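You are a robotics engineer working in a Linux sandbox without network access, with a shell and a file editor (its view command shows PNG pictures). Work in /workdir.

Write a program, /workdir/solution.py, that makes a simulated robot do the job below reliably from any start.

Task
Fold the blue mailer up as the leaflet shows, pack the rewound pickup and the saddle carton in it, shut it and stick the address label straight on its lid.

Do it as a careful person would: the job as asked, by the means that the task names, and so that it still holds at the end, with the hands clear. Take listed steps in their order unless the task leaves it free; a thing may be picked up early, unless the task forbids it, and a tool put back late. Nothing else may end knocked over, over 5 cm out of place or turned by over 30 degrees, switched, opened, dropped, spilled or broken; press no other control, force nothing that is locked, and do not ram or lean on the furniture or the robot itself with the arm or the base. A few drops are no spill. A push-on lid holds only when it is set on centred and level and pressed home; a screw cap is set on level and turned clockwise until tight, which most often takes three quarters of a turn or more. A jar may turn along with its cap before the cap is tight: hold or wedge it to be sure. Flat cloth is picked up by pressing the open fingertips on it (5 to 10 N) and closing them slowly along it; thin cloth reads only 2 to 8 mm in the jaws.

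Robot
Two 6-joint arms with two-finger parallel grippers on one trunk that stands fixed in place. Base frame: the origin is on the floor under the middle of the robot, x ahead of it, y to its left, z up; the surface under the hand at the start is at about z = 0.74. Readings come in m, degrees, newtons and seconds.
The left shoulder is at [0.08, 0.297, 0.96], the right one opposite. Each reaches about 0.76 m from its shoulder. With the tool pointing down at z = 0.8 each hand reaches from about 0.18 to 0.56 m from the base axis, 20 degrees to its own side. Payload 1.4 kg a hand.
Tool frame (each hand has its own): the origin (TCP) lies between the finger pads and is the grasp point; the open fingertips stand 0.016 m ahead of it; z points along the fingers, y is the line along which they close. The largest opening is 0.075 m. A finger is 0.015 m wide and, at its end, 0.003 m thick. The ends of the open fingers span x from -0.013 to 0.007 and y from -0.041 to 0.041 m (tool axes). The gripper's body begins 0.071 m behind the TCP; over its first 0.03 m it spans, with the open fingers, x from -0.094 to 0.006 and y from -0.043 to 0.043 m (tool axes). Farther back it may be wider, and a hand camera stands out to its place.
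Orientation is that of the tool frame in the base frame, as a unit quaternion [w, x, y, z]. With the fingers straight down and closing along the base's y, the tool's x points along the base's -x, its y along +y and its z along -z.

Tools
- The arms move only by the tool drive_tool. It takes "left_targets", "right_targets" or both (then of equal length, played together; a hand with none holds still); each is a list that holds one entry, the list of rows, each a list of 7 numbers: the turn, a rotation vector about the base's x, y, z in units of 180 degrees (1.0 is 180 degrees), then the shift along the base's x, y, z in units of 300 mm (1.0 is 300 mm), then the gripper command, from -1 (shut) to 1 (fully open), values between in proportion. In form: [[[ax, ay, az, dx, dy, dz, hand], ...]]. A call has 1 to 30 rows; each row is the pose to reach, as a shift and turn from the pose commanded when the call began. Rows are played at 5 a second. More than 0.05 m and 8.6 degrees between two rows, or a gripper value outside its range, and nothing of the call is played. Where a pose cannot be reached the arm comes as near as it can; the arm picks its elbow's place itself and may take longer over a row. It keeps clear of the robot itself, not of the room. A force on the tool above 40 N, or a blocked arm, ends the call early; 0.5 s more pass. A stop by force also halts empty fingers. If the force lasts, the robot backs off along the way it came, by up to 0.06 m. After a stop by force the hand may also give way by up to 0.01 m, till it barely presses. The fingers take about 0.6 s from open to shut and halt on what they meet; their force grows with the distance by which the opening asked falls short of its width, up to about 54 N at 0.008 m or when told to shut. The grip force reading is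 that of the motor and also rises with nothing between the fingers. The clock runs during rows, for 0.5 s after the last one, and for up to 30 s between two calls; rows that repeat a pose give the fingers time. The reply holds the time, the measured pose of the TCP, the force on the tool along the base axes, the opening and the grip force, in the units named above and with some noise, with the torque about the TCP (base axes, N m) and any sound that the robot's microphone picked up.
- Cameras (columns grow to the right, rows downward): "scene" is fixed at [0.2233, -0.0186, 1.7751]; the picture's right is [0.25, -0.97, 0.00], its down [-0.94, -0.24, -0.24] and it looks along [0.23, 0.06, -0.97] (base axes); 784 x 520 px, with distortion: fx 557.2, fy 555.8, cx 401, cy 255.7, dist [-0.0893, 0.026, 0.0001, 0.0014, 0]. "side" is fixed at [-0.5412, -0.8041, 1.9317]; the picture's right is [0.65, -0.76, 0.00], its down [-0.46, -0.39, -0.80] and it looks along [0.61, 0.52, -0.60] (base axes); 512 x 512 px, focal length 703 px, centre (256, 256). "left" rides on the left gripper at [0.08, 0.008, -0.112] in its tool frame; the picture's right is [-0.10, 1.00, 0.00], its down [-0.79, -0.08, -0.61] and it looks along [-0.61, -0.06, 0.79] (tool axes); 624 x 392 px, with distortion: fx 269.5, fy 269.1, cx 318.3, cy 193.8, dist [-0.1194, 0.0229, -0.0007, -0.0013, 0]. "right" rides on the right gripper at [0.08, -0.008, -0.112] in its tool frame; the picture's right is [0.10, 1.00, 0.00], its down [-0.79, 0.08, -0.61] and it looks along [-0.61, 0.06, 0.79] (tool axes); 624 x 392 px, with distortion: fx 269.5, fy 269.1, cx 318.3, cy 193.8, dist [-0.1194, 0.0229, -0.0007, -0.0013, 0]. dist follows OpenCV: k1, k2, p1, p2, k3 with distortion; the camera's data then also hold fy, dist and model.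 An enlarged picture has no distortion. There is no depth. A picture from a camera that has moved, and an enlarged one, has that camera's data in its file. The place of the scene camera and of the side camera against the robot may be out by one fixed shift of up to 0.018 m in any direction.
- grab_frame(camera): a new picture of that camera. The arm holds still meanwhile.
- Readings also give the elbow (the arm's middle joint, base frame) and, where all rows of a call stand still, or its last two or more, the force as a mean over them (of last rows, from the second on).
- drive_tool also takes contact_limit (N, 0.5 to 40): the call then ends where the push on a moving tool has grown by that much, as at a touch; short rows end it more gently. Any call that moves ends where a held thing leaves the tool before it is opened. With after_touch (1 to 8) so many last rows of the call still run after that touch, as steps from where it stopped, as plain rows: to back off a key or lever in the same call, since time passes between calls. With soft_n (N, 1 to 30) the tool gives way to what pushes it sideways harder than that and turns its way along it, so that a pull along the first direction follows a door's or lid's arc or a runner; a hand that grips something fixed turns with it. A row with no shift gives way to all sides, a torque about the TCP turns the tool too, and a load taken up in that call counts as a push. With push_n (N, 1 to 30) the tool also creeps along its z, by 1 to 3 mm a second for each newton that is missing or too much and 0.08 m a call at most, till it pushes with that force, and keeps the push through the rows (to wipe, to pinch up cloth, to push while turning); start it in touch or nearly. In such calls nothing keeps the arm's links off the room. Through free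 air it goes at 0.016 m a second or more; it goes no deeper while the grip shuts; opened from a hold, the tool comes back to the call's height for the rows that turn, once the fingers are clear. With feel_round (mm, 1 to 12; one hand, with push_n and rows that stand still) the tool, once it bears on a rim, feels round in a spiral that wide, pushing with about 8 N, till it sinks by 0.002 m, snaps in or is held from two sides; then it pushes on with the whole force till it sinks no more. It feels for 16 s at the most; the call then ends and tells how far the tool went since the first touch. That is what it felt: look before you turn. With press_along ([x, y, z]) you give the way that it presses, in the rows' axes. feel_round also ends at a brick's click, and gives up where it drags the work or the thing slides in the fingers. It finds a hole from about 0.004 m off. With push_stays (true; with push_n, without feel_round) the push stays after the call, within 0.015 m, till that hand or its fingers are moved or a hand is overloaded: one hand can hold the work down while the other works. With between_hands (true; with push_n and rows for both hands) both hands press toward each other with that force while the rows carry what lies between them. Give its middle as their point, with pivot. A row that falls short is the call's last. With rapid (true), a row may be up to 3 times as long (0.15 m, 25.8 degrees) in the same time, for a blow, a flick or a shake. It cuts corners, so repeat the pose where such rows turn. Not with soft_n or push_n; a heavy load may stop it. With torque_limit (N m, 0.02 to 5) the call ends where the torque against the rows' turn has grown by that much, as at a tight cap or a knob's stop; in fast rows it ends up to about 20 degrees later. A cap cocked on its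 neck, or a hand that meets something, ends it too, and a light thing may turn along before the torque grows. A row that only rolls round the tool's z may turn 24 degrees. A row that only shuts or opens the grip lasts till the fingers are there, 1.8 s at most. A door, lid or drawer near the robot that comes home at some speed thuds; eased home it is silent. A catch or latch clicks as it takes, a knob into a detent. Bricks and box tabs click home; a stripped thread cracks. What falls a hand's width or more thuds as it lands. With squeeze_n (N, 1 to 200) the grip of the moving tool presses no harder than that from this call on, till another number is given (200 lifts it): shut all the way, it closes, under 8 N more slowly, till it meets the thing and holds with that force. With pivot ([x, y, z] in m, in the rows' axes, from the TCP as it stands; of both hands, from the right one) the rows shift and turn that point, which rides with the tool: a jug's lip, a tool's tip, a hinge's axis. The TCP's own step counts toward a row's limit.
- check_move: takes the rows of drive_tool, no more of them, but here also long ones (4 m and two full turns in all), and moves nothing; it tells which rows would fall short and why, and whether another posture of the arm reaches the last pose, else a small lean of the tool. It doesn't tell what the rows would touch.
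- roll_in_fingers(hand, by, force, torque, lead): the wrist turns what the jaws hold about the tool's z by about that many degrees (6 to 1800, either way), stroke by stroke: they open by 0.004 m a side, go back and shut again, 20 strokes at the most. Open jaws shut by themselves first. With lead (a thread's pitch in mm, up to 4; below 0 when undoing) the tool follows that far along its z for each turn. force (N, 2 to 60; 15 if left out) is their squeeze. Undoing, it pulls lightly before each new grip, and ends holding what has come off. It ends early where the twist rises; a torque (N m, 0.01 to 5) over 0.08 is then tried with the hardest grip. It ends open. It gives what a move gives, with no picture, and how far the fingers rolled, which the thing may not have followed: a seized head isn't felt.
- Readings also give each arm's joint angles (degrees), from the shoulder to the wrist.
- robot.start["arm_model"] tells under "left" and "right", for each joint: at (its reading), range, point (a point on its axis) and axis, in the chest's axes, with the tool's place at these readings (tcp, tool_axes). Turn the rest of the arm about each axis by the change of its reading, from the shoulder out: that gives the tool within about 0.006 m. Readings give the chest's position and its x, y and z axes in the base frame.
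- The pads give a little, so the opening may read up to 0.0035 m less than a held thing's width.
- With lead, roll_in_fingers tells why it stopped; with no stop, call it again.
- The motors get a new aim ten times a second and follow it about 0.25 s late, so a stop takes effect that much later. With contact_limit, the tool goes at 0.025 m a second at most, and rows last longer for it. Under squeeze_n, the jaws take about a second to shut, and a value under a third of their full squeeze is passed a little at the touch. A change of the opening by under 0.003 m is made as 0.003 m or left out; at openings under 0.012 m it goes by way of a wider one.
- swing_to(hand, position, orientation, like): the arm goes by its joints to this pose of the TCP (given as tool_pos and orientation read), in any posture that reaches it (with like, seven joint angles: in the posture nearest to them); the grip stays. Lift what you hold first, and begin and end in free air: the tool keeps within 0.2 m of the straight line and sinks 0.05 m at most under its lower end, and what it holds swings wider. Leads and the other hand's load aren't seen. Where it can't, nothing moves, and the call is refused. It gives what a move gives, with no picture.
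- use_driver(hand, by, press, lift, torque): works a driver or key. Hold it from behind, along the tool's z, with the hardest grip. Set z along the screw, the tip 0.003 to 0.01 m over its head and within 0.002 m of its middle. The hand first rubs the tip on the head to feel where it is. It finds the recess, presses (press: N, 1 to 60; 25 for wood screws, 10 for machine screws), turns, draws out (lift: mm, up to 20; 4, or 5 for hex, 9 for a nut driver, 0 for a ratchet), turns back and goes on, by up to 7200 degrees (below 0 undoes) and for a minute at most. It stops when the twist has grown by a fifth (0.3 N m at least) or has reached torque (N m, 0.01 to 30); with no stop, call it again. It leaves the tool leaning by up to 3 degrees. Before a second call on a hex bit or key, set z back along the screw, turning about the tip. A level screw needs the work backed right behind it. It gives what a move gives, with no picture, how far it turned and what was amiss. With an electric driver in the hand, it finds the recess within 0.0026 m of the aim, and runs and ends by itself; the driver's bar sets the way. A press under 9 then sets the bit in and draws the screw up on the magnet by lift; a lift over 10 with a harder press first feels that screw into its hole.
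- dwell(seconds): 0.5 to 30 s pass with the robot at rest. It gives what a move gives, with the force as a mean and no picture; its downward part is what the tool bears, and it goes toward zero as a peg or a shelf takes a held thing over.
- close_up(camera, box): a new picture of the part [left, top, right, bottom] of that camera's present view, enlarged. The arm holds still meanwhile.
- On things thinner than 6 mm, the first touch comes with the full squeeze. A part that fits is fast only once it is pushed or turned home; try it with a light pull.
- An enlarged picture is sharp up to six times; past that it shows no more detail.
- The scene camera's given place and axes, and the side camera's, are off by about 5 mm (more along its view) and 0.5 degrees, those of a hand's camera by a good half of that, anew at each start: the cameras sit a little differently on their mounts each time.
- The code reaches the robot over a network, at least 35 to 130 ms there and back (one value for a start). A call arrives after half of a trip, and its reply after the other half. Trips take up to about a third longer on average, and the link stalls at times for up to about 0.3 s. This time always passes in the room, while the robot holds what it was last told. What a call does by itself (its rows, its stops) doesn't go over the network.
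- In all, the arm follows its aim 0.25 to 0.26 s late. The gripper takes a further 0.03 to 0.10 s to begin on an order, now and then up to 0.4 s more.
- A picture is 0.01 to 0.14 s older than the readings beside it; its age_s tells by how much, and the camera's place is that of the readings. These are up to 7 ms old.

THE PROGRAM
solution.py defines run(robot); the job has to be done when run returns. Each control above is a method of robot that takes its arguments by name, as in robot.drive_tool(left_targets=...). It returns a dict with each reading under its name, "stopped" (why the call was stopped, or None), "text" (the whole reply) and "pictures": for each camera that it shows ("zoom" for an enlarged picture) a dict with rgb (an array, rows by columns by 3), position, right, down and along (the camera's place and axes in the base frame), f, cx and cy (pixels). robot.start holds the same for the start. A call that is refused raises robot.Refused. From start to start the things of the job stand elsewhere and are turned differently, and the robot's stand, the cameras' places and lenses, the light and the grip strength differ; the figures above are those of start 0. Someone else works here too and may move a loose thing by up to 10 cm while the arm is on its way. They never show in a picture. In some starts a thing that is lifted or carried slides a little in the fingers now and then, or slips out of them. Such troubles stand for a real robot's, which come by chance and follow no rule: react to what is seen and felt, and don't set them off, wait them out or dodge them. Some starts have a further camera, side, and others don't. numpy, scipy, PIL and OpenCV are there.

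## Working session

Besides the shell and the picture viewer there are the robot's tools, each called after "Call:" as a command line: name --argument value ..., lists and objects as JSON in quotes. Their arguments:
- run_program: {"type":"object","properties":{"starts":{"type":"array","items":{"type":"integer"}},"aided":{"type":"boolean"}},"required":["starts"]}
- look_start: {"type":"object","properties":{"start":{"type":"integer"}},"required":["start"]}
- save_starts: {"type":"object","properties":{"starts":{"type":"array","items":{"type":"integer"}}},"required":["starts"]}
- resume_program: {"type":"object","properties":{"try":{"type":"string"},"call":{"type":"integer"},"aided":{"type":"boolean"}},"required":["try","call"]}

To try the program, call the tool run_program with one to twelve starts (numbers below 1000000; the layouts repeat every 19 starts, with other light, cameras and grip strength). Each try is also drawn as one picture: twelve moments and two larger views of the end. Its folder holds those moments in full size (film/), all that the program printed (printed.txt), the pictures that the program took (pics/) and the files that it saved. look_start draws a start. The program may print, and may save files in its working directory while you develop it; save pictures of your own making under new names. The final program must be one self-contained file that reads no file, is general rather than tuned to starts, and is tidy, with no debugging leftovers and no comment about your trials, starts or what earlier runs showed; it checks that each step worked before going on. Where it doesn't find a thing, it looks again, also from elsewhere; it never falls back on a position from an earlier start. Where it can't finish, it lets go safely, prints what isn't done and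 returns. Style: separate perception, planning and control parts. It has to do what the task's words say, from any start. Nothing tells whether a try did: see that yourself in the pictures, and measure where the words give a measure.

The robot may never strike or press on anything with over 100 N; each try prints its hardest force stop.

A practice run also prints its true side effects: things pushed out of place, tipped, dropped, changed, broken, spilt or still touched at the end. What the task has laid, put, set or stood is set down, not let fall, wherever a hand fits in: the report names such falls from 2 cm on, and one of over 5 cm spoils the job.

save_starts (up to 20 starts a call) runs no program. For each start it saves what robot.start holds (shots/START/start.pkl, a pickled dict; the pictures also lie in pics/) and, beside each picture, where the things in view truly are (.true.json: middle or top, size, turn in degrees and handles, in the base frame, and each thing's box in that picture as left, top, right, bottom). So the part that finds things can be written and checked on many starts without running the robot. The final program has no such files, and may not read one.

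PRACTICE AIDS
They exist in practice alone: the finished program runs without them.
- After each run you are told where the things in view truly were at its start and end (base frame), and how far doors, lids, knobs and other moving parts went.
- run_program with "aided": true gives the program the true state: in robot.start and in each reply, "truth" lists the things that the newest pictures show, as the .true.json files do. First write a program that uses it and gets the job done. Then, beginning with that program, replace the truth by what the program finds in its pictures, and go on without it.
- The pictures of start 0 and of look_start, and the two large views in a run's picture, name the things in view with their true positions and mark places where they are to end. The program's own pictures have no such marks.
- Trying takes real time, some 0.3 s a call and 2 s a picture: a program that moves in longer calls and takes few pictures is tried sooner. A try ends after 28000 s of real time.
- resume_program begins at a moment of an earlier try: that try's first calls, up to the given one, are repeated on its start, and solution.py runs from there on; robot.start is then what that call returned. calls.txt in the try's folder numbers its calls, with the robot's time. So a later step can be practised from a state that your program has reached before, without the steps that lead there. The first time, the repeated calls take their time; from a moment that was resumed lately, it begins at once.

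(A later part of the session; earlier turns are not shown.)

```bash
cd /workdir; wc -l src/*.py; cat /tmp/pk.py; cat src/55_strokes.py
```

```text
   102 src/10_geometry.py
   158 src/20_things.py
   150 src/30_arm.py
   305 src/40_perception.py
   167 src/45_tracking.py
   223 src/50_planning.py
   611 src/55_strokes.py
   207 src/57_places.py
   186 src/60_control.py
   632 src/70_job.py
  2741 total
import sys,glob,time,re
sys.path.insert(0,'/workdir/dev')
from off import *
for s in (61,62,63,65,68,73,74):
    t=open(f'runs/112_start{s}/log.txt').read(); o=[]
    for name in ('carton','pickup'):
        i=t.find('transfer '+name,t.find('===== pack')); ck=re.findall(r'CK (\d+)',t[:i])[-1]
        j=job(f'112_start{s}/ck_{ck}.pkl'); upgrade(j)
        c,w,st=best_way(j.rig.arms,j.room,j.mailer,transfer_ways(j.picks(name),berths(j.mailer,name)))
        o.append(f'{name} {c:.1f} was {re.findall("cost (.*)",t[:i])[-1]}')
    print(s,o)
# ======================================================================================
# Planning: the strokes that fold the card
# ======================================================================================

def all_attitudes():
    """The hand's axes for every lean up to 72 degrees and every roll."""
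    leans = [np.eye(3)] + [turn((cos(way), sin(way), 0), 12 * ring) for ring in range(1, 7)
                           for way in np.arange(0, 360, 360 / (8, 12, 18, 24, 36, 36)[ring - 1])]
    return np.array([lean @ turn(Z, roll) @ DOWN for lean in leans for roll in np.arange(0, 360, 22.5)])


ATTITUDES = all_attitudes()
LEANS = np.degrees(np.arccos(-ATTITUDES[:, 2, 2]))
LIFT_OPENING = 44.0
TUCK_FOLD = 120.0
PIN_FORCE, DRAG = 22.0, 1.2
LATCH_FORCES = (10, 15, 20, 25, 30)
LABEL_FREE, LABEL_DROOP, LABEL_HOVER = 71.0, 4.0, 30.0
OUTER, INNER = -1, 1
CAMERA, SIGHT = np.array([80.0, 0, -128]), unit((-0.35, 0, 0.94))
TIP_BALLS = HAND_BALLS[HAND_BALLS[:, 2] > -50]


def tip_poses(mailer, point, *normals):
    """Poses of the shut fingers whose tip rests, at a point, on planes with these normals."""
    axes = mailer.frame[:3, :3] @ ATTITUDES
    return pose(point + sum((np.abs(normal @ axes) @ (6.5, 3, 0))[:, None] * normal for normal in normals), axes)


def grip_axes(panel, slope, slant, sign):
    """Axes, in the flat blank's frame, of a hand that meets a panel's free edge.

    The fingers close across a plane that rises from the crease at the slope, and slant within that plane."""
    back = turn(Z, slant) @ PANELS[panel].outward
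    return turn(PANELS[panel].axis, slope) @ np.c_[np.cross(back, sign * Z), sign * Z, -back]


def grip_pose(mailer, panel, tip, slant, sign):
    """The fingers on both faces of a panel, their tips at a point of the flat blank."""
    return mailer.panel_frames()[panel] @ pose((*tip, CARD / 2), grip_axes(panel, 0, slant, sign))


def push_stop(mailer, panel, point, force=0.0, gap=0.0, face=OUTER, finger=0, opening=0.0, touch=(), attitudes=ATTITUDES,
              flank=8.0, **more):
    """One finger (1 or -1), or both shut (0), on a face of a panel, the tip over a point of the flat blank.

    Where the finger leans past the panel's edge, its flank bears on that edge instead, which is avoided beyond some millimetres."""
    frame, outline, axes = mailer.panel_frames()[panel], PANELS[panel], mailer.frame[:3, :3] @ attitudes
    centres, radii = np.split(TIP_BALLS[finger * TIP_BALLS[:, 1] >= 0], [3], 1)
    balls = centres @ np.swapaxes(frame[:3, :3].T @ axes, 1, 2)
    beside = np.maximum(((balls[..., :2] + point) @ outline.normals.T - outline.limits).max(-1), 0)
    reach = np.sqrt(np.maximum(radii.T ** 2 - beside ** 2, 0))
    depths = np.where((reach > 0) | (radii.T < 1.6), reach - face * balls[..., 2], -np.inf)
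    depth = depths.max(1)
    heights = CARD / 2 + face * (CARD / 2 + gap + depth)
    places = apply(frame, np.c_[np.tile(point, (len(depth), 1)), heights]) - finger * opening / 2 * axes[:, :, 1]
    stop = Stop(pose(places, axes), mailer, opening, -face * force * frame[:3, 2], (panel, *touch), toward=-face * frame[:3, 2], **more)
    stop.cost += 1.7 * (1 + attitudes[:, 2, 2]) + ((depth - depths[:, radii[:, 0] < 2].max(1)) / flank) ** 2
    return stop


def pad_stop(mailer, ear, point, lean, slant, sign, below=0.0, beyond=0.0, press=0.0, lift=0.0, opening=LIFT_OPENING, speed=30):
    """The end of the outer finger's pad at a point of an ear's underside, or below it or farther in."""
    frame = mailer.panel_frames()[ear]
    along = -frame[:3, :3] @ PANELS[ear].outward
    axes = mailer.frame[:3, :3] @ grip_axes(ear, 90 - lean, slant, sign)
    at = apply(frame, (*point, 0)) + beyond * along - below * Z
    at[2] = max(at[2], mailer.frame[2, 3] + 3 * sin(lean) + 6 * abs(sin(slant)))
    return Stop(pose(at + sign * axes[:, 1] * opening / 2, axes), mailer, opening, press * along + lift * frame[:3, 2],
                ("table", ear), speed=speed, toward=frame[:3, 2])


def pry_stroke(mailer, ear, edge, slant, sign):
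    """Press a finger's pad against the cut edge of an ear that lies on the table and draw it up by friction."""
    def stop(angle, **more):
        return pad_stop(mailer.folded({ear: max(angle, mailer.angles[ear])}), ear, edge, 7, slant, sign, **more)

    take = [stop(0, below=-22, beyond=-6, speed=50), stop(0, below=9, beyond=-6, lift=-3.5),
            stop(0, below=9, beyond=5, press=7, lift=-3.5), stop(0, below=9, beyond=5, press=7, lift=-3)]
    there = [stop(42 * part, beyond=5, press=7, lift=1.5 + part, speed=10 + 15 * part) for part in (0.1, 0.3, 0.5, 0.75, 1)]
    leave = stop(42, beyond=-10, speed=60)
    leave.mailer = mailer.sprung_back({ear: 30})
    return take, there, [leave]


def scoop_stroke(mailer, ear, edge, tip, slope, slant, sign):
    """Bring a finger under the edge of an ear that stands a little off the table, slide in and grip it."""
    def stop(angle, lean, slanted, point=edge, **more):
        return pad_stop(mailer.folded({ear: max(angle, mailer.angles[ear])}), ear, point, lean, slanted * slant, sign, **more)

    stops = [stop(0, 12, 0.3, below=-20, beyond=-9, speed=50), stop(0, 12, 0.3, below=9, beyond=-9, lift=-1.5),
             stop(0, 12, 0.3, below=9, beyond=2, press=4.5, lift=-1.5)]
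    stops += [stop(part * slope, 12 + (78 - slope) * (part - 0.25) / 0.75, part, below=4, beyond=4 * part + 2, press=5 - 3 * part, lift=1)
              for part in (0.4, 0.55, 0.7, 0.85, 1)]
    stops.append(stop(slope, 90 - slope, 1, tip, opening=16))
    stops[-1].ignore, state = (ear,), stops[-1].mailer
    return stops + [Stop(grip_pose(state, ear, tip, slant, sign), state, 0, touch=("table", ear), ignore=(ear,), speed=25)]


def hold_down(mailer, wall, angle, opening):
    """The force with which a hand that turns a wall has to keep the base on the table."""
    return -Z * (0 if opening else 0.7 + mailer.torque(wall, angle) / 80)


def ear_grip(mailer, wall, side, tip, slant, sign):
    """Makes the stops of a hand that holds a wall's ear; the ear may be bent to any angle that leaves it room."""
    s, w, ear = SIDE[side], 1 if wall == "back" else -1, f"{side} {wall} ear"

    def stop(angle, opening=0.0, back=0.0, bends=np.arange(0, 61, 7.5), speed=45):
        bends = np.array([bend for bend in bends if 43.5 * sin(bend - 4) * -cos(angle) < 3.5 * sin(angle)] or [0])
        poses = [grip_pose(mailer.folded({wall: angle, ear: bend}), ear, (s * tip[0], w * tip[1]), s * w * slant, sign)
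                 @ pose(-back * Z) for bend in bends]
        return Stop(poses, mailer.folded({wall: angle}), opening, hold_down(mailer, wall, angle, opening),
                    ("table", wall, f"{side} wing"), (ear,), bends ** 2 / 2500, speed)
    return stop


def turn_and_leave(stop, mailer, wall, ear, first, top):
    """Turn a gripped wall to an angle; then back to where it will rest, and let go."""
    rested = mailer.sprung_back({wall: top}, held=True).folded({ear: min(mailer.angles[ear], 8)})
    rest, bend = rested.angles[wall], mailer.angles[ear] / 2
    there = [stop(angle) for angle in np.linspace(first, top, 2 + int((top - first) / 13))[1:-1]] + [stop(top, bends=[-6 if top < 120 else 0])]
    back = [stop(angle, speed=60) for angle in np.linspace(top, rest, 5)[1:]]
    for part, share in zip(back, (0.75, 0.5, 0.25, 0)):
        part.force = share * there[-1].force - (1 - share) * 0.7 * Z
    leave = [stop(rest, 26, away, np.maximum(bend + np.array([-15, -7, 0, 7]), 0), 60) for away in (0, 22, 45)]
    leave[-1].mailer = rested
    return there, back + leave


def raise_stroke(mailer, wall, side, top, tip, slope, slant, sign):
    """Scoop up an ear and turn its wall up by it: the stops to take hold, to turn, and to leave."""
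    s, w, ear = SIDE[side], 1 if wall == "back" else -1, f"{side} {wall} ear"
    take = scoop_stroke(mailer, ear, (s * 127.5, w * 76), (s * tip[0], w * tip[1]), slope, s * w * slant, sign)
    mailer = mailer.sprung_back({ear: slope})
    return take, *turn_and_leave(ear_grip(mailer, wall, side, tip, slant, sign), mailer, wall, ear, mailer.angles[wall], top)


def regrip_stroke(mailer, wall, side, top, tip, ahead, slant, sign):
    """Grip the ear of a half-raised wall, the hand some degrees ahead of the wall, and turn the wall on."""
    ear, stop = f"{side} {wall} ear", ear_grip(mailer, wall, side, tip, slant, sign)
    first, bends = mailer.angles[wall] + ahead, np.maximum(mailer.angles[ear] + np.array([-15, -7, 0, 7]), 0)
    take = [stop(first, opening, away, bends) for opening, away in ((48, 45), (48, 22), (48, 0), (0, 0))]
    for part in take[:-1]:
        part.mailer = mailer
        part.poses[:, :3, 3] += stop(mailer.angles[wall], bends=bends[:1]).pose[:3, 3] - take[-1].pose[:3, 3]
    return take, *turn_and_leave(stop, mailer, wall, ear, first, top)


def edge_hold_stroke(mailer, panel, angles, tip, depth, slant, sign, press):
    """Grip a raised panel, which brings some creases to these angles, just to have a hold on the mailer."""
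    def stop(opening, away, state, press=0.0):
        axes = grip_pose(held, panel, tip, slant, sign)[:3, :3]
        return Stop(pose(grip_pose(state, panel, tip, slant, sign)[:3, 3], axes) @ pose(-away * Z), state, opening,
                    -Z * press, ("table", "tuck", *(name for name in PANELS if PANELS[name].parent == panel)), (panel,))

    held = mailer.folded(angles)
    opened = [stop(44, part * depth, mailer) for part in (0, 0.5, 1)]
    return opened[::-1] + [stop(0, 0, held)], [stop(0, 0, held, press)], [stop(0, 0, held)] + opened


def tipped(mailer, tilt=None):
    """The mailer rocked back until it lies on its lid, with its base and front wall in the air; or part of the way."""
    back = mailer.angles["back"] - (0 if mailer.angles["base"] > 10 else 3)
    return mailer.folded({"back": back, "base": back if tilt is None else tilt})


def tip_stroke(mailer, along):
    """Press the half-raised lid down to the table, where it stays."""
    def press(share, gap=0.0):
        return push_stop(tipped(mailer, share * tipped(mailer).angles["base"]), "lid", (along, 135), gap=gap, face=INNER, speed=45,
                         touch=("table", "back"))
    return [press(0, 14), press(0)], [press(share) for share in (0.3, 0.6, 0.9)], [press(1, 25)]


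def lay_stroke(mailer, along, first, top, slant, sign):
    """Grip the front wall of the tipped mailer, the fingers at some slope, and lay the base down with that wall upright."""
    def stop(tilt, slope, opening=0.0, away=0.0, state=None):
        held = mailer.folded({"base": tilt, "front": slope - tilt})
        grip = grip_pose(held, "front", (along, -91), slant, sign)
        grip[:3, 3] = grip_pose(state or held, "front", (along, -91), slant, sign)[:3, 3]
        return Stop(grip @ pose(-away * Z), state or held, opening, -Z * (0 if opening else 0.5 + (slope - tilt) / 40),
                    ("table", "front", *EARS["front"]), () if opening else ("front",), speed=60)

    mailer = tipped(mailer)
    tilt, rested = mailer.angles["base"], mailer.sprung_back({"front": top}).folded({"base": 0, "back": mailer.angles["back"] + 3})
    take = [stop(tilt, first, opening, away, mailer) for opening, away in ((56, 42), (56, 20), (56, 0), (0, 0))]
    there = [stop(tilt * (1 - share), first + share * (top - first)) for share in (0.25, 0.5, 0.75, 1)]
    return take, there, [stop(0, 76), stop(0, 76, 50, 0, rested), stop(0, 76, 50, 30, rested)]


def front_stroke(mailer, along):
    """Push the half-raised front wall right over."""
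    def push(angle, load=1.0, gap=0.0, reach=46):
        return push_stop(mailer.folded({"front": angle}), "front", (along, -HALF_DEPTH - reach), load * mailer.torque("front", angle) / reach,
                         gap, touch=EARS["front"], speed=45)

    now, rest = mailer.angles["front"], mailer.sprung_back({"front": FULL_FOLD}, held=True).angles["front"]
    there = [push(angle) for angle in (60, 76, 92, 108, 124, 137, 147) if angle > now + 4]
    return [push(now, 0, 12).above(45), push(now, 0, 12), push(now, 0)], there, [push(130, 0.6), push(112, 0.3), push(95, 0), push(rest, 0, 10)]


def flatten_stroke(mailer, side):
    """Press a bent ear of the half-raised front wall back, since it would prop that wall up."""
    ear, front = f"{side} front ear", mailer.angles["front"]

    def push(angle, give=0.0, force=0.0, gap=0.0):
        return push_stop(mailer.folded({ear: angle, "front": front - give}), ear, (SIDE[side] * 116, -80), force, gap, INNER,
                         touch=("table", "front"), flank=2.0, speed=45)

    now = mailer.angles[ear]
    return [push(now, gap=14)], [push(now, gap=2), push(now / 2, 3, 0.5), push(-7, 8, 1.2)], [push(5, 6), push(5, 6, gap=14)]


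def ear_stroke(mailer, wall, side):
    """Push the ear of a raised wall right round while the other hand holds that wall."""
    ear, point = f"{side} {wall} ear", (SIDE[side] * 114, 76 if wall == "back" else -76)

    def push(angle, load=0.0, gap=0.0):
        return push_stop(mailer.folded({ear: angle}), ear, point, load * mailer.torque(ear, angle) / 34, gap, touch=("table", "base"), flank=2.0, speed=55)

    now = mailer.angles[ear]
    there = [push(angle, load) for angle, load in ((22, 2), (48, 1.5), (74, 1), (98, 1), (120, 1), (138, 1), (152, 1)) if angle > now + 5]
    return [push(now, 0, 13)], [push(now, 0, 2)] + there, [push(130, 0.5), push(105, 0.1), push(88, 0, 3), push(88, 0, 14)]


def side_creases(side):
    return [f"{side} {part}" for part in ("outer", "top", "inner")]


def side_parts(side):
    return [*side_creases(side), f"{side} front ear", f"{side} back ear"]


def flap_stop(mailer, side, sign, part, reach, wall, hem, lean, opening=0.0, inward=0.0, up=0.0, gap=0.0, speed=35):
    """The inner finger on a side flap's inner wall, or the outer finger on its outer wall; the fingers close across the creases."""
    s, (outer, top, inner), panel = SIDE[side], side_creases(side), f"{side} {part}"
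    ears = [f"{side} {wall} ear" for wall in EARS]
    angles = {outer: wall, top: min(hem, 90), inner: hem - 90} | dict.fromkeys(ears, wall)
    state = mailer.folded({name: max(angle, mailer.angles[name]) for name, angle in angles.items()})
< truncated lines 264-346 >
...th, opening, press=0.0, down=0.0, gap=0.0):
        frame = mailer.folded({"lid": lid}).panel_frames()["lid"]
        behind, across = apply(frame, (0, LID_END - depth, -gap)), mailer.direction(0, -cos(leaning * lean), -sin(leaning * lean))
        _, along, inside = apply(inverse(frame), behind + opening * across) - (0, LID_END, CARD)
        tuck = np.clip(np.degrees(np.arctan2(inside, along)), min(mailer.angles["tuck"], 90), 180) if inside > 0 else 90
        back = turn(across, slant) @ np.cross(across, mailer.direction(1, 0))
        axes = np.c_[np.cross(back, sign * across), sign * across, -back]
        return Stop(pose(behind + across * opening / 2 + 6 * abs(sin(slant)) * back, axes), mailer.folded({"lid": lid, "tuck": tuck}),
                    opening, press * frame[:3, 2] - down * Z, ("lid", "tuck", "front"), speed=32, toward=frame[:3, 2])

    now = mailer.angles["lid"]
    take = [stop(now, now / 2, *row) for row in ((-44, 48, 0, 0, 11), (-16, 48, 0, 0, 11), (4, 47, 0, 2, 10), (14, 42, 0, 3, 5), (25, 37, 0, 3.5))]
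    lower = [stop(*row) for row in ((14, 6, 27, 36, 2, 3), (28, 14, 30, 35, 3, 2), (42, 22, 32, 35, 3, 1), (56, 29, 34, 34, 3), (68, 34, 35, 34, 3), (76, 36, 35, 35, 3))
             if row[0] > now + 5]
    home = [stop(*row) for row in ((76, 22, 34, 42, 3), (78, 8, 31, 52, 3), (84, 0, 28, 60, 3), (96, 0, 26, 60, 8))]
    return take, lower + home, [stop(90, 0, 26, 60), stop(90, 0, 26, 60, gap=25)]


def spots_near(x, y, xs, ys):
    """Places to hold the card down, each with a cost for its distance from the best."""
    return [(a, b, np.hypot(a - x, b - y) / 30) for a in xs for b in ys]


def ear_spots(wall, side):
    s, w = SIDE[side], 1 if wall == "back" else -1
    return spots_near(-s * 10, w * 10, [-s * x for x in (10, 35, 50)], [w * y for y in (-15, 10)])


def pry_ways(ear):
    side, wall = ear.split()[:2]
    edge = (SIDE[side] * 127.5, 76 if wall == "back" else -76)
    return [Way(side, abs(slant) / 10, pry_stroke, ear, edge, slant, sign, spots=ear_spots(wall, side), pushes=True)
            for slant in (0, 20, -20) for sign in (1, -1)]


def raise_ways(mailer):
    return [Way(hand, (100 - top) / 10, raise_stroke, "back", hand, top, (109, 88), 45, slant, SIDE[hand],
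                spots=ear_spots("back", hand), lifts=f"{hand} back ear")
            for hand in HANDS for top in (100, 88) for slant in (31, 34)]


def tip_ways(mailer):
    return [Way(hand, 0, tip_stroke, SIDE[hand] * 45) for hand in HANDS]


def lay_ways(mailer):
    return [Way(hand, (first - 60) / 25 + (100 - top) / 40 + slant / 40, lay_stroke, SIDE[hand] * 32, first, top, SIDE[hand] * slant, sign)
            for hand in HANDS for first in (60, 76) for top in (100, 90) for slant in (0, 22) for sign in (1, -1)]


def base_spots(hand):
    return spots_near(0, 15, [-SIDE[hand] * x for x in (0, 15, 30, 45)], (10, 30))


def flatten_ways(mailer, side):
    return [Way(side, 0, flatten_stroke, side, spots=base_spots(side), pushes=True)]


def front_ways(mailer):
    return [Way(hand, along / 60, front_stroke, SIDE[hand] * along, spots=base_spots(hand)) for hand in HANDS for along in (22, 40)]


def overfold_ways(mailer):
    return [Way(hand, ahead / 25 + mailer.angles[f"{OTHER[hand]} back ear"] / 10, regrip_stroke, "back", hand, 143, (111, 85), ahead, slant, -SIDE[hand],
                spots=spots_near(-SIDE[hand] * 120, 0, [-SIDE[hand] * x for x in (120, 135, 165)], (-30, 0)))
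            for hand in HANDS for ahead in (12, 22) for slant in (55, 59)]


def ear_ways(mailer, wall, side):
    """The wall is held a little short of upright, or its ear would dig into the side flap."""
    holds = front_hold_ways(mailer, OTHER[side], 12, 83) if wall == "front" else tuck_hold_ways(mailer, OTHER[side], 84)
    return [Way(side, 0, ear_stroke, wall, side, holds=holds, pushes=True)]


def stand_ways(mailer, side):
    return [Way(side, 0, stand_stroke, side, sign, holds=front_hold_ways(mailer, OTHER[side], 12, 92), tilts=True) for sign in (1, -1)]


def roll_ways(mailer, side):
    """Unless a wall is upright, its ears are in the way. The front wall stays so by itself, the back wall only once a side is latched."""
    hand = OTHER[side]
    holds = front_hold_ways(mailer, hand, 10) if mailer.angles[f"{hand} inner"] > 70 else lid_hold_ways(mailer, hand, 88)
    return [Way(side, 0, roll_stroke, side, sign, holds=holds) for sign in (1, -1)]


def front_hold_ways(mailer, hand, press=0.7, angle=None):
    return [Way(hand, 0.3 + abs(slant - 20) / 50, edge_hold_stroke, "front", {"front": angle or np.clip(mailer.angles["front"], 76, 89)},
                (SIDE[hand] * 30, -93), 42, SIDE[hand] * slant, sign, press) for slant in (0, 22, 38) for sign in (1, -1)]


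def tuck_hold_ways(mailer, hand, back):
    return [Way(hand, slant / 60, edge_hold_stroke, "tuck", {"back": back}, (SIDE[hand] * 32, LID_END + 28), 42, -SIDE[hand] * slant, sign, 8)
            for slant in (22, 40, 58) for sign in (1, -1)]


def lid_hold_ways(mailer, hand, back):
    s = SIDE[hand]
    return [Way(hand, abs(slant - 56) / 40, lid_hold_stroke, hand, -s * slant, sign, mailer.angles["back"], back)
            for slant, sign in ((40, -s), (52, -s), (64, -s), (74, s), (82, s))]


def tuck_ways(mailer):
    return [Way(hand, along / 60, tuck_stroke, SIDE[hand] * along, holds=lid_hold_ways(mailer, OTHER[hand], mailer.angles["back"]), pushes=True)
            for hand in HANDS for along in (-10, 10, 35)]


def wing_ways(mailer, side):
    return [Way(side, 0, wing_stroke, side, holds=front_hold_ways(mailer, OTHER[side], 12), pushes=True)]


def shut_ways(mailer):
    return [Way(hand, abs(slant) / 15 + 4 * (1 - leaning), shut_stroke, leaning, slant, sign, pushes=True)
            for hand in HANDS for leaning in (1, 0.8) for slant in (0, 15, -15) for sign in (1, -1)]


def ear_hold_stroke(mailer, wall, side, slant, sign):
    """Scoop up the ear of a flat wall just to have a hold on the mailer."""
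    take = raise_stroke(mailer, wall, side, 0, (105, 80), 45, slant, sign)[0]
    held = take[-1]
    leave = [held] + [Stop(held.pose @ pose(-away * Z), held.mailer, 18, touch=held.touch, ignore=held.ignore) for away in (0, 20, 45)]
    leave[-1].mailer = mailer.sprung_back({f"{side} {wall} ear": 45})
    return take, [], leave


def holding_ways(mailer):
    """Ways to take hold of the mailer in order to slide it."""
    ways = []
    for hand, (wall, angle) in itertools.product(HANDS, ((wall, mailer.angles[wall]) for wall in EARS)):
        s = SIDE[hand]
        if angle < 12:
            ways += [Way(hand, 3 + 2 * (wall == "front") + abs(slant) / 30, ear_hold_stroke, wall, hand, slant, s, spots=ear_spots(wall, hand),
                         lifts=f"{hand} {wall} ear") for slant in (0, 20, -15)]
        elif wall == "front" and angle > 32:
            ways += front_hold_ways(mailer, hand)
    return ways


def carry(stop, goal):
    """Stops that slide the mailer to another place, against its drag, while the hand holds it as at this stop."""
    start = stop.mailer.frame
    count = int(np.ceil(np.linalg.norm((goal - start)[:2, 3]) / 50 + np.linalg.norm(turn_between(start, goal)) / 14 - 0.01))
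    stops = [stop.at(blend(start, goal, (i + 1) / count)) for i in range(count)]
    for before, after in zip([stop] + stops, stops):
        after.force += DRAG * unit((after.pose - before.pose)[:3, 3])
    return stops


def thing_stop(mailer, name, frame, pitch, roll, apart, up, opening, speed=55, leans=(0,)):
    """The fingers across a thing's width, or some way above that. Fingers that lean to one side tilt the thing as they shut."""
    grips = np.array([pose((0, 0, 6), turn(X, lean) @ turn(Y, pitch) @ turn(Z, roll) @ DOWN) for lean in leans])
    stop = Stop(pose(up * Z) @ frame @ grips, mailer, min(SIZES[name][1] + opening, 72), speed=speed, cost=np.square(leans) / 16,
                touch=("table", "base", "front", "back", "lid", "tuck"), ignore=(name,))
    stop.apart = apart
    return stop


def pick_stroke(mailer, name, start, pitch, roll):
    stop = functools.partial(thing_stop, mailer, name, start, pitch, roll, True, leans=(0, 4, -4, 8, -8))
    return [stop(55, 30), stop(25, 30), stop(0, 30, 40), stop(0, -7, 30)], [stop(22, -7)], []


def transfer_stroke(mailer, name, start, pitch, roll, goal):
    """Grip a thing, lift it, lower it at a goal and leave it.

    Into the box it goes from over the walls, and a little in front of its goal, clear of what is behind that."""
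    def stop(up, opening, speed=55, ahead=0.0):
        return thing_stop(mailer, name, pose(mailer.direction(0, -ahead * in_box)) @ goal, pitch, roll, not in_box, up, opening, speed)

    in_box = np.linalg.norm(goal[:3, 3] - mailer.point(0, 0)) < 60
    take, lift, _ = pick_stroke(mailer, name, start, pitch, roll)
    lower = [stop(up, -7, ahead=6) for up in ((72, 36, 7) if in_box else (22, 8))]
    return take, lift + lower + [stop(-1, -7, 20)], [stop(0, 4, 20), stop(35, 4), stop(75, 4)]


def pick_ways(name, start):
    return [Way(hand, abs(pitch) / 30, pick_stroke, name, start, pitch, roll) for hand in HANDS for roll in (0, 180) for pitch in (0, 14, -14, 26, -26, 38, -38)]


def transfer_ways(picks, goals):
    """Ways to take a thing to one of some (pose, cost) goals after one of some ways to pick it up."""
    return [Way(pick.hand, pick.cost + cost, transfer_stroke, *pick.details, goal @ pose(axes=turn(Z, flip)))
            for pick in picks for goal, cost in goals for flip in (0, 180)]


def berths(mailer, name):
    """Where a thing is set down in the box, as (pose, cost); tilted a little for the hand to clear the lid."""
    rows = {"carton": ((23, 17), (23, 23)), "pickup": ((-15, 4), (-13, 8))}[name]
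    return [(mailer.frame @ pose((0, y, CARD + SIZES[name][1] / 2 * sin(tilt)), turn(X, tilt)), i / 2) for i, (y, tilt) in enumerate(rows)]


def label_stop(mailer, label, grip, tip, opening=0.0, away=0.0, speed=40):
    """The fingers, at a slope and a slant, on the near end of a label; their tips at a point in the frame where it lies."""
    slope, slant, sign = grip
    across = turn(X, -slope) @ Z
    back = turn(across, slant) @ turn(X, -slope) @ -Y
    axes = np.c_[np.cross(back, sign * across), sign * across, -back]
    return Stop(label @ pose(tip + (away + 6 * abs(sin(slant))) * back, axes), mailer, opening, touch=("lid",), ignore=("feeder",), speed=speed)


def peel_stroke(mailer, label, grip):
    """Grip the end of the label that overhangs the feeder, and peel the label off."""
    def stop(lifted, *more, up=0.0):
        stop = label_stop(mailer, label, grip, (0, lifted - 40, up) - (lifted - 16) * turn(X, -grip[0]) @ Y, *more)
        stop.apart = True
        return stop

    return [stop(25, 52, 45), stop(25, 52, 20), stop(25, 52), stop(25, 0, 0, 25)], [stop(45), stop(65), stop(80)], [stop(80, up=45)]


def hanging_label(slope, up):
    """The pose, in the mailer's frame, of the label at a slope with its far end some way above where that is to be stuck."""
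    return pose(np.add(LABEL_ON_LID, (0, 40, up)), turn(X, -slope)) @ pose(-40 * Y)


def stick_stroke(mailer, grip, amiss=np.eye(4)):
    """Set the far end of the held label on the lid, lower the rest about it, and draw the fingers out.

    Amiss is how the label is off its expected place in the fingers."""
    def stop(slope, *more, up=0.0):
        chord, label = LABEL_FREE * (1 - 0.1 * np.radians(hanging - slope) ** 2), hanging_label(slope, up)
        flat = mailer.frame @ label @ inverse(label @ amiss) @ pose(LABEL_ON_LID)
        return label_stop(mailer, flat, grip, (0, 40, up) - chord * turn(X, -slope) @ Y, *more)

    hanging = grip[0] + LABEL_DROOP
    there = [stop(slope) for slope in np.linspace(hanging, 12, 5)]
    return [stop(hanging, up=LABEL_HOVER), stop(hanging, up=6)], there, [stop(12, 8, away) for away in (0, 14, 28, 50)]


def look_stroke(mailer, target, side):
    """The hand's camera looks at a point of the mailer, at best from a given side."""
    axes, askew = mailer.frame[:3, :3] @ ATTITUDES, np.degrees(np.arccos(-ATTITUDES @ SIGHT @ unit(side)))
    return [Stop(pose(mailer.point(*target) - axes @ (CAMERA + 245 * SIGHT), axes), mailer, cost=askew ** 2 / 100)], [], []


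def press_stroke(mailer, spots, pitch, roll):
    """Press on the lid at some spots (x, y, the fingers' opening), one after the other."""
    def stop(x, y, opening, up, force=0.0):
        axes = turn(X, pitch) @ turn(Z, roll) @ DOWN
        return Stop(mailer.frame @ pose((x, y, LID_TOP + up + 6 * abs(sin(pitch))), axes), shut, opening, -force * Z, ("lid", "tuck"), speed=60)

    shut = mailer.folded({"lid": 91, "tuck": 89})
    presses = [stop(*spot, *press) for spot in spots for press in ((9,), (0, 4), (0, 10), (0, 10), (9,))]
    return [stop(*spots[0], 60)], presses, [stop(*spots[-1], 60)]


def peel_ways(label):
    return [Way("right", abs(slope - 42) / 10 + abs(slant) / 20, peel_stroke, label, (slope, slant, sign))
            for slope in (36, 45, 54) for slant in (0, 20, -20) for sign in (1, -1)]


def stick_ways(mailer, peels):
    return [Way("right", peel.cost, stick_stroke, peel.details[1], spots=spots_near(20, 18, (5, 20), (10, 25))) for peel in peels]


def press_ways(mailer, spots):
    return [Way(hand, abs(pitch) / 20 + (hand == "right"), press_stroke, spots, pitch, roll) for hand in HANDS for pitch in (0, 15, 28) for roll in (90, -90)]


def lying_flat(mailer):
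    return [name for name in PANELS if abs(mailer.panel_frames()[name][2, 2]) > 0.995]


def pin_stop(mailer, spots, aside=0.0):
    """The stop of a hand that holds the card down, at best leaning aside (along X) by some degrees; spots are (x, y, cost)."""
    steep = LEANS < 50
    leaning = 2.7 * ((ATTITUDES[steep, :2, 2] + (sin(aside), 0)) ** 2).sum(1) * (3 if aside else 1)
    cost = np.concatenate([leaning + extra for _, _, extra in spots])
    poses = np.concatenate([tip_poses(mailer, mailer.point(x, y, LID_TOP if mailer.angles["lid"] > 80 else CARD), Z)[steep] for x, y, _ in spots])
    return Stop(poses, mailer, 0, -PIN_FORCE * Z, ("table", *lying_flat(mailer)), cost=cost, speed=30)


def plan_pin(arm, room, stop, states, others):
    """Choose a pinning pose that is clear of the other arm and of the mailer in all its states."""
    order = np.argsort(stop.cost)
    best = np.inf
    for first in range(0, len(order), 400):
        chosen = order[first:first + 400]
        if stop.cost[chosen[0]] > best:
            break
        cost = rate(arm, room, stop, chosen, others)
        for state in states:
            chosen, cost = chosen[np.isfinite(cost)], cost[np.isfinite(cost)]
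            cost = np.maximum(cost, rate(arm, room, Stop(stop.poses, state, stop.opening, touch=stop.touch), chosen, None))
        cost += stop.cost[chosen]
        if cost.min(initial=np.inf) < best:
            best, stop.pose = cost.min(), stop.poses[chosen[cost.argmin()]]
    return best
```

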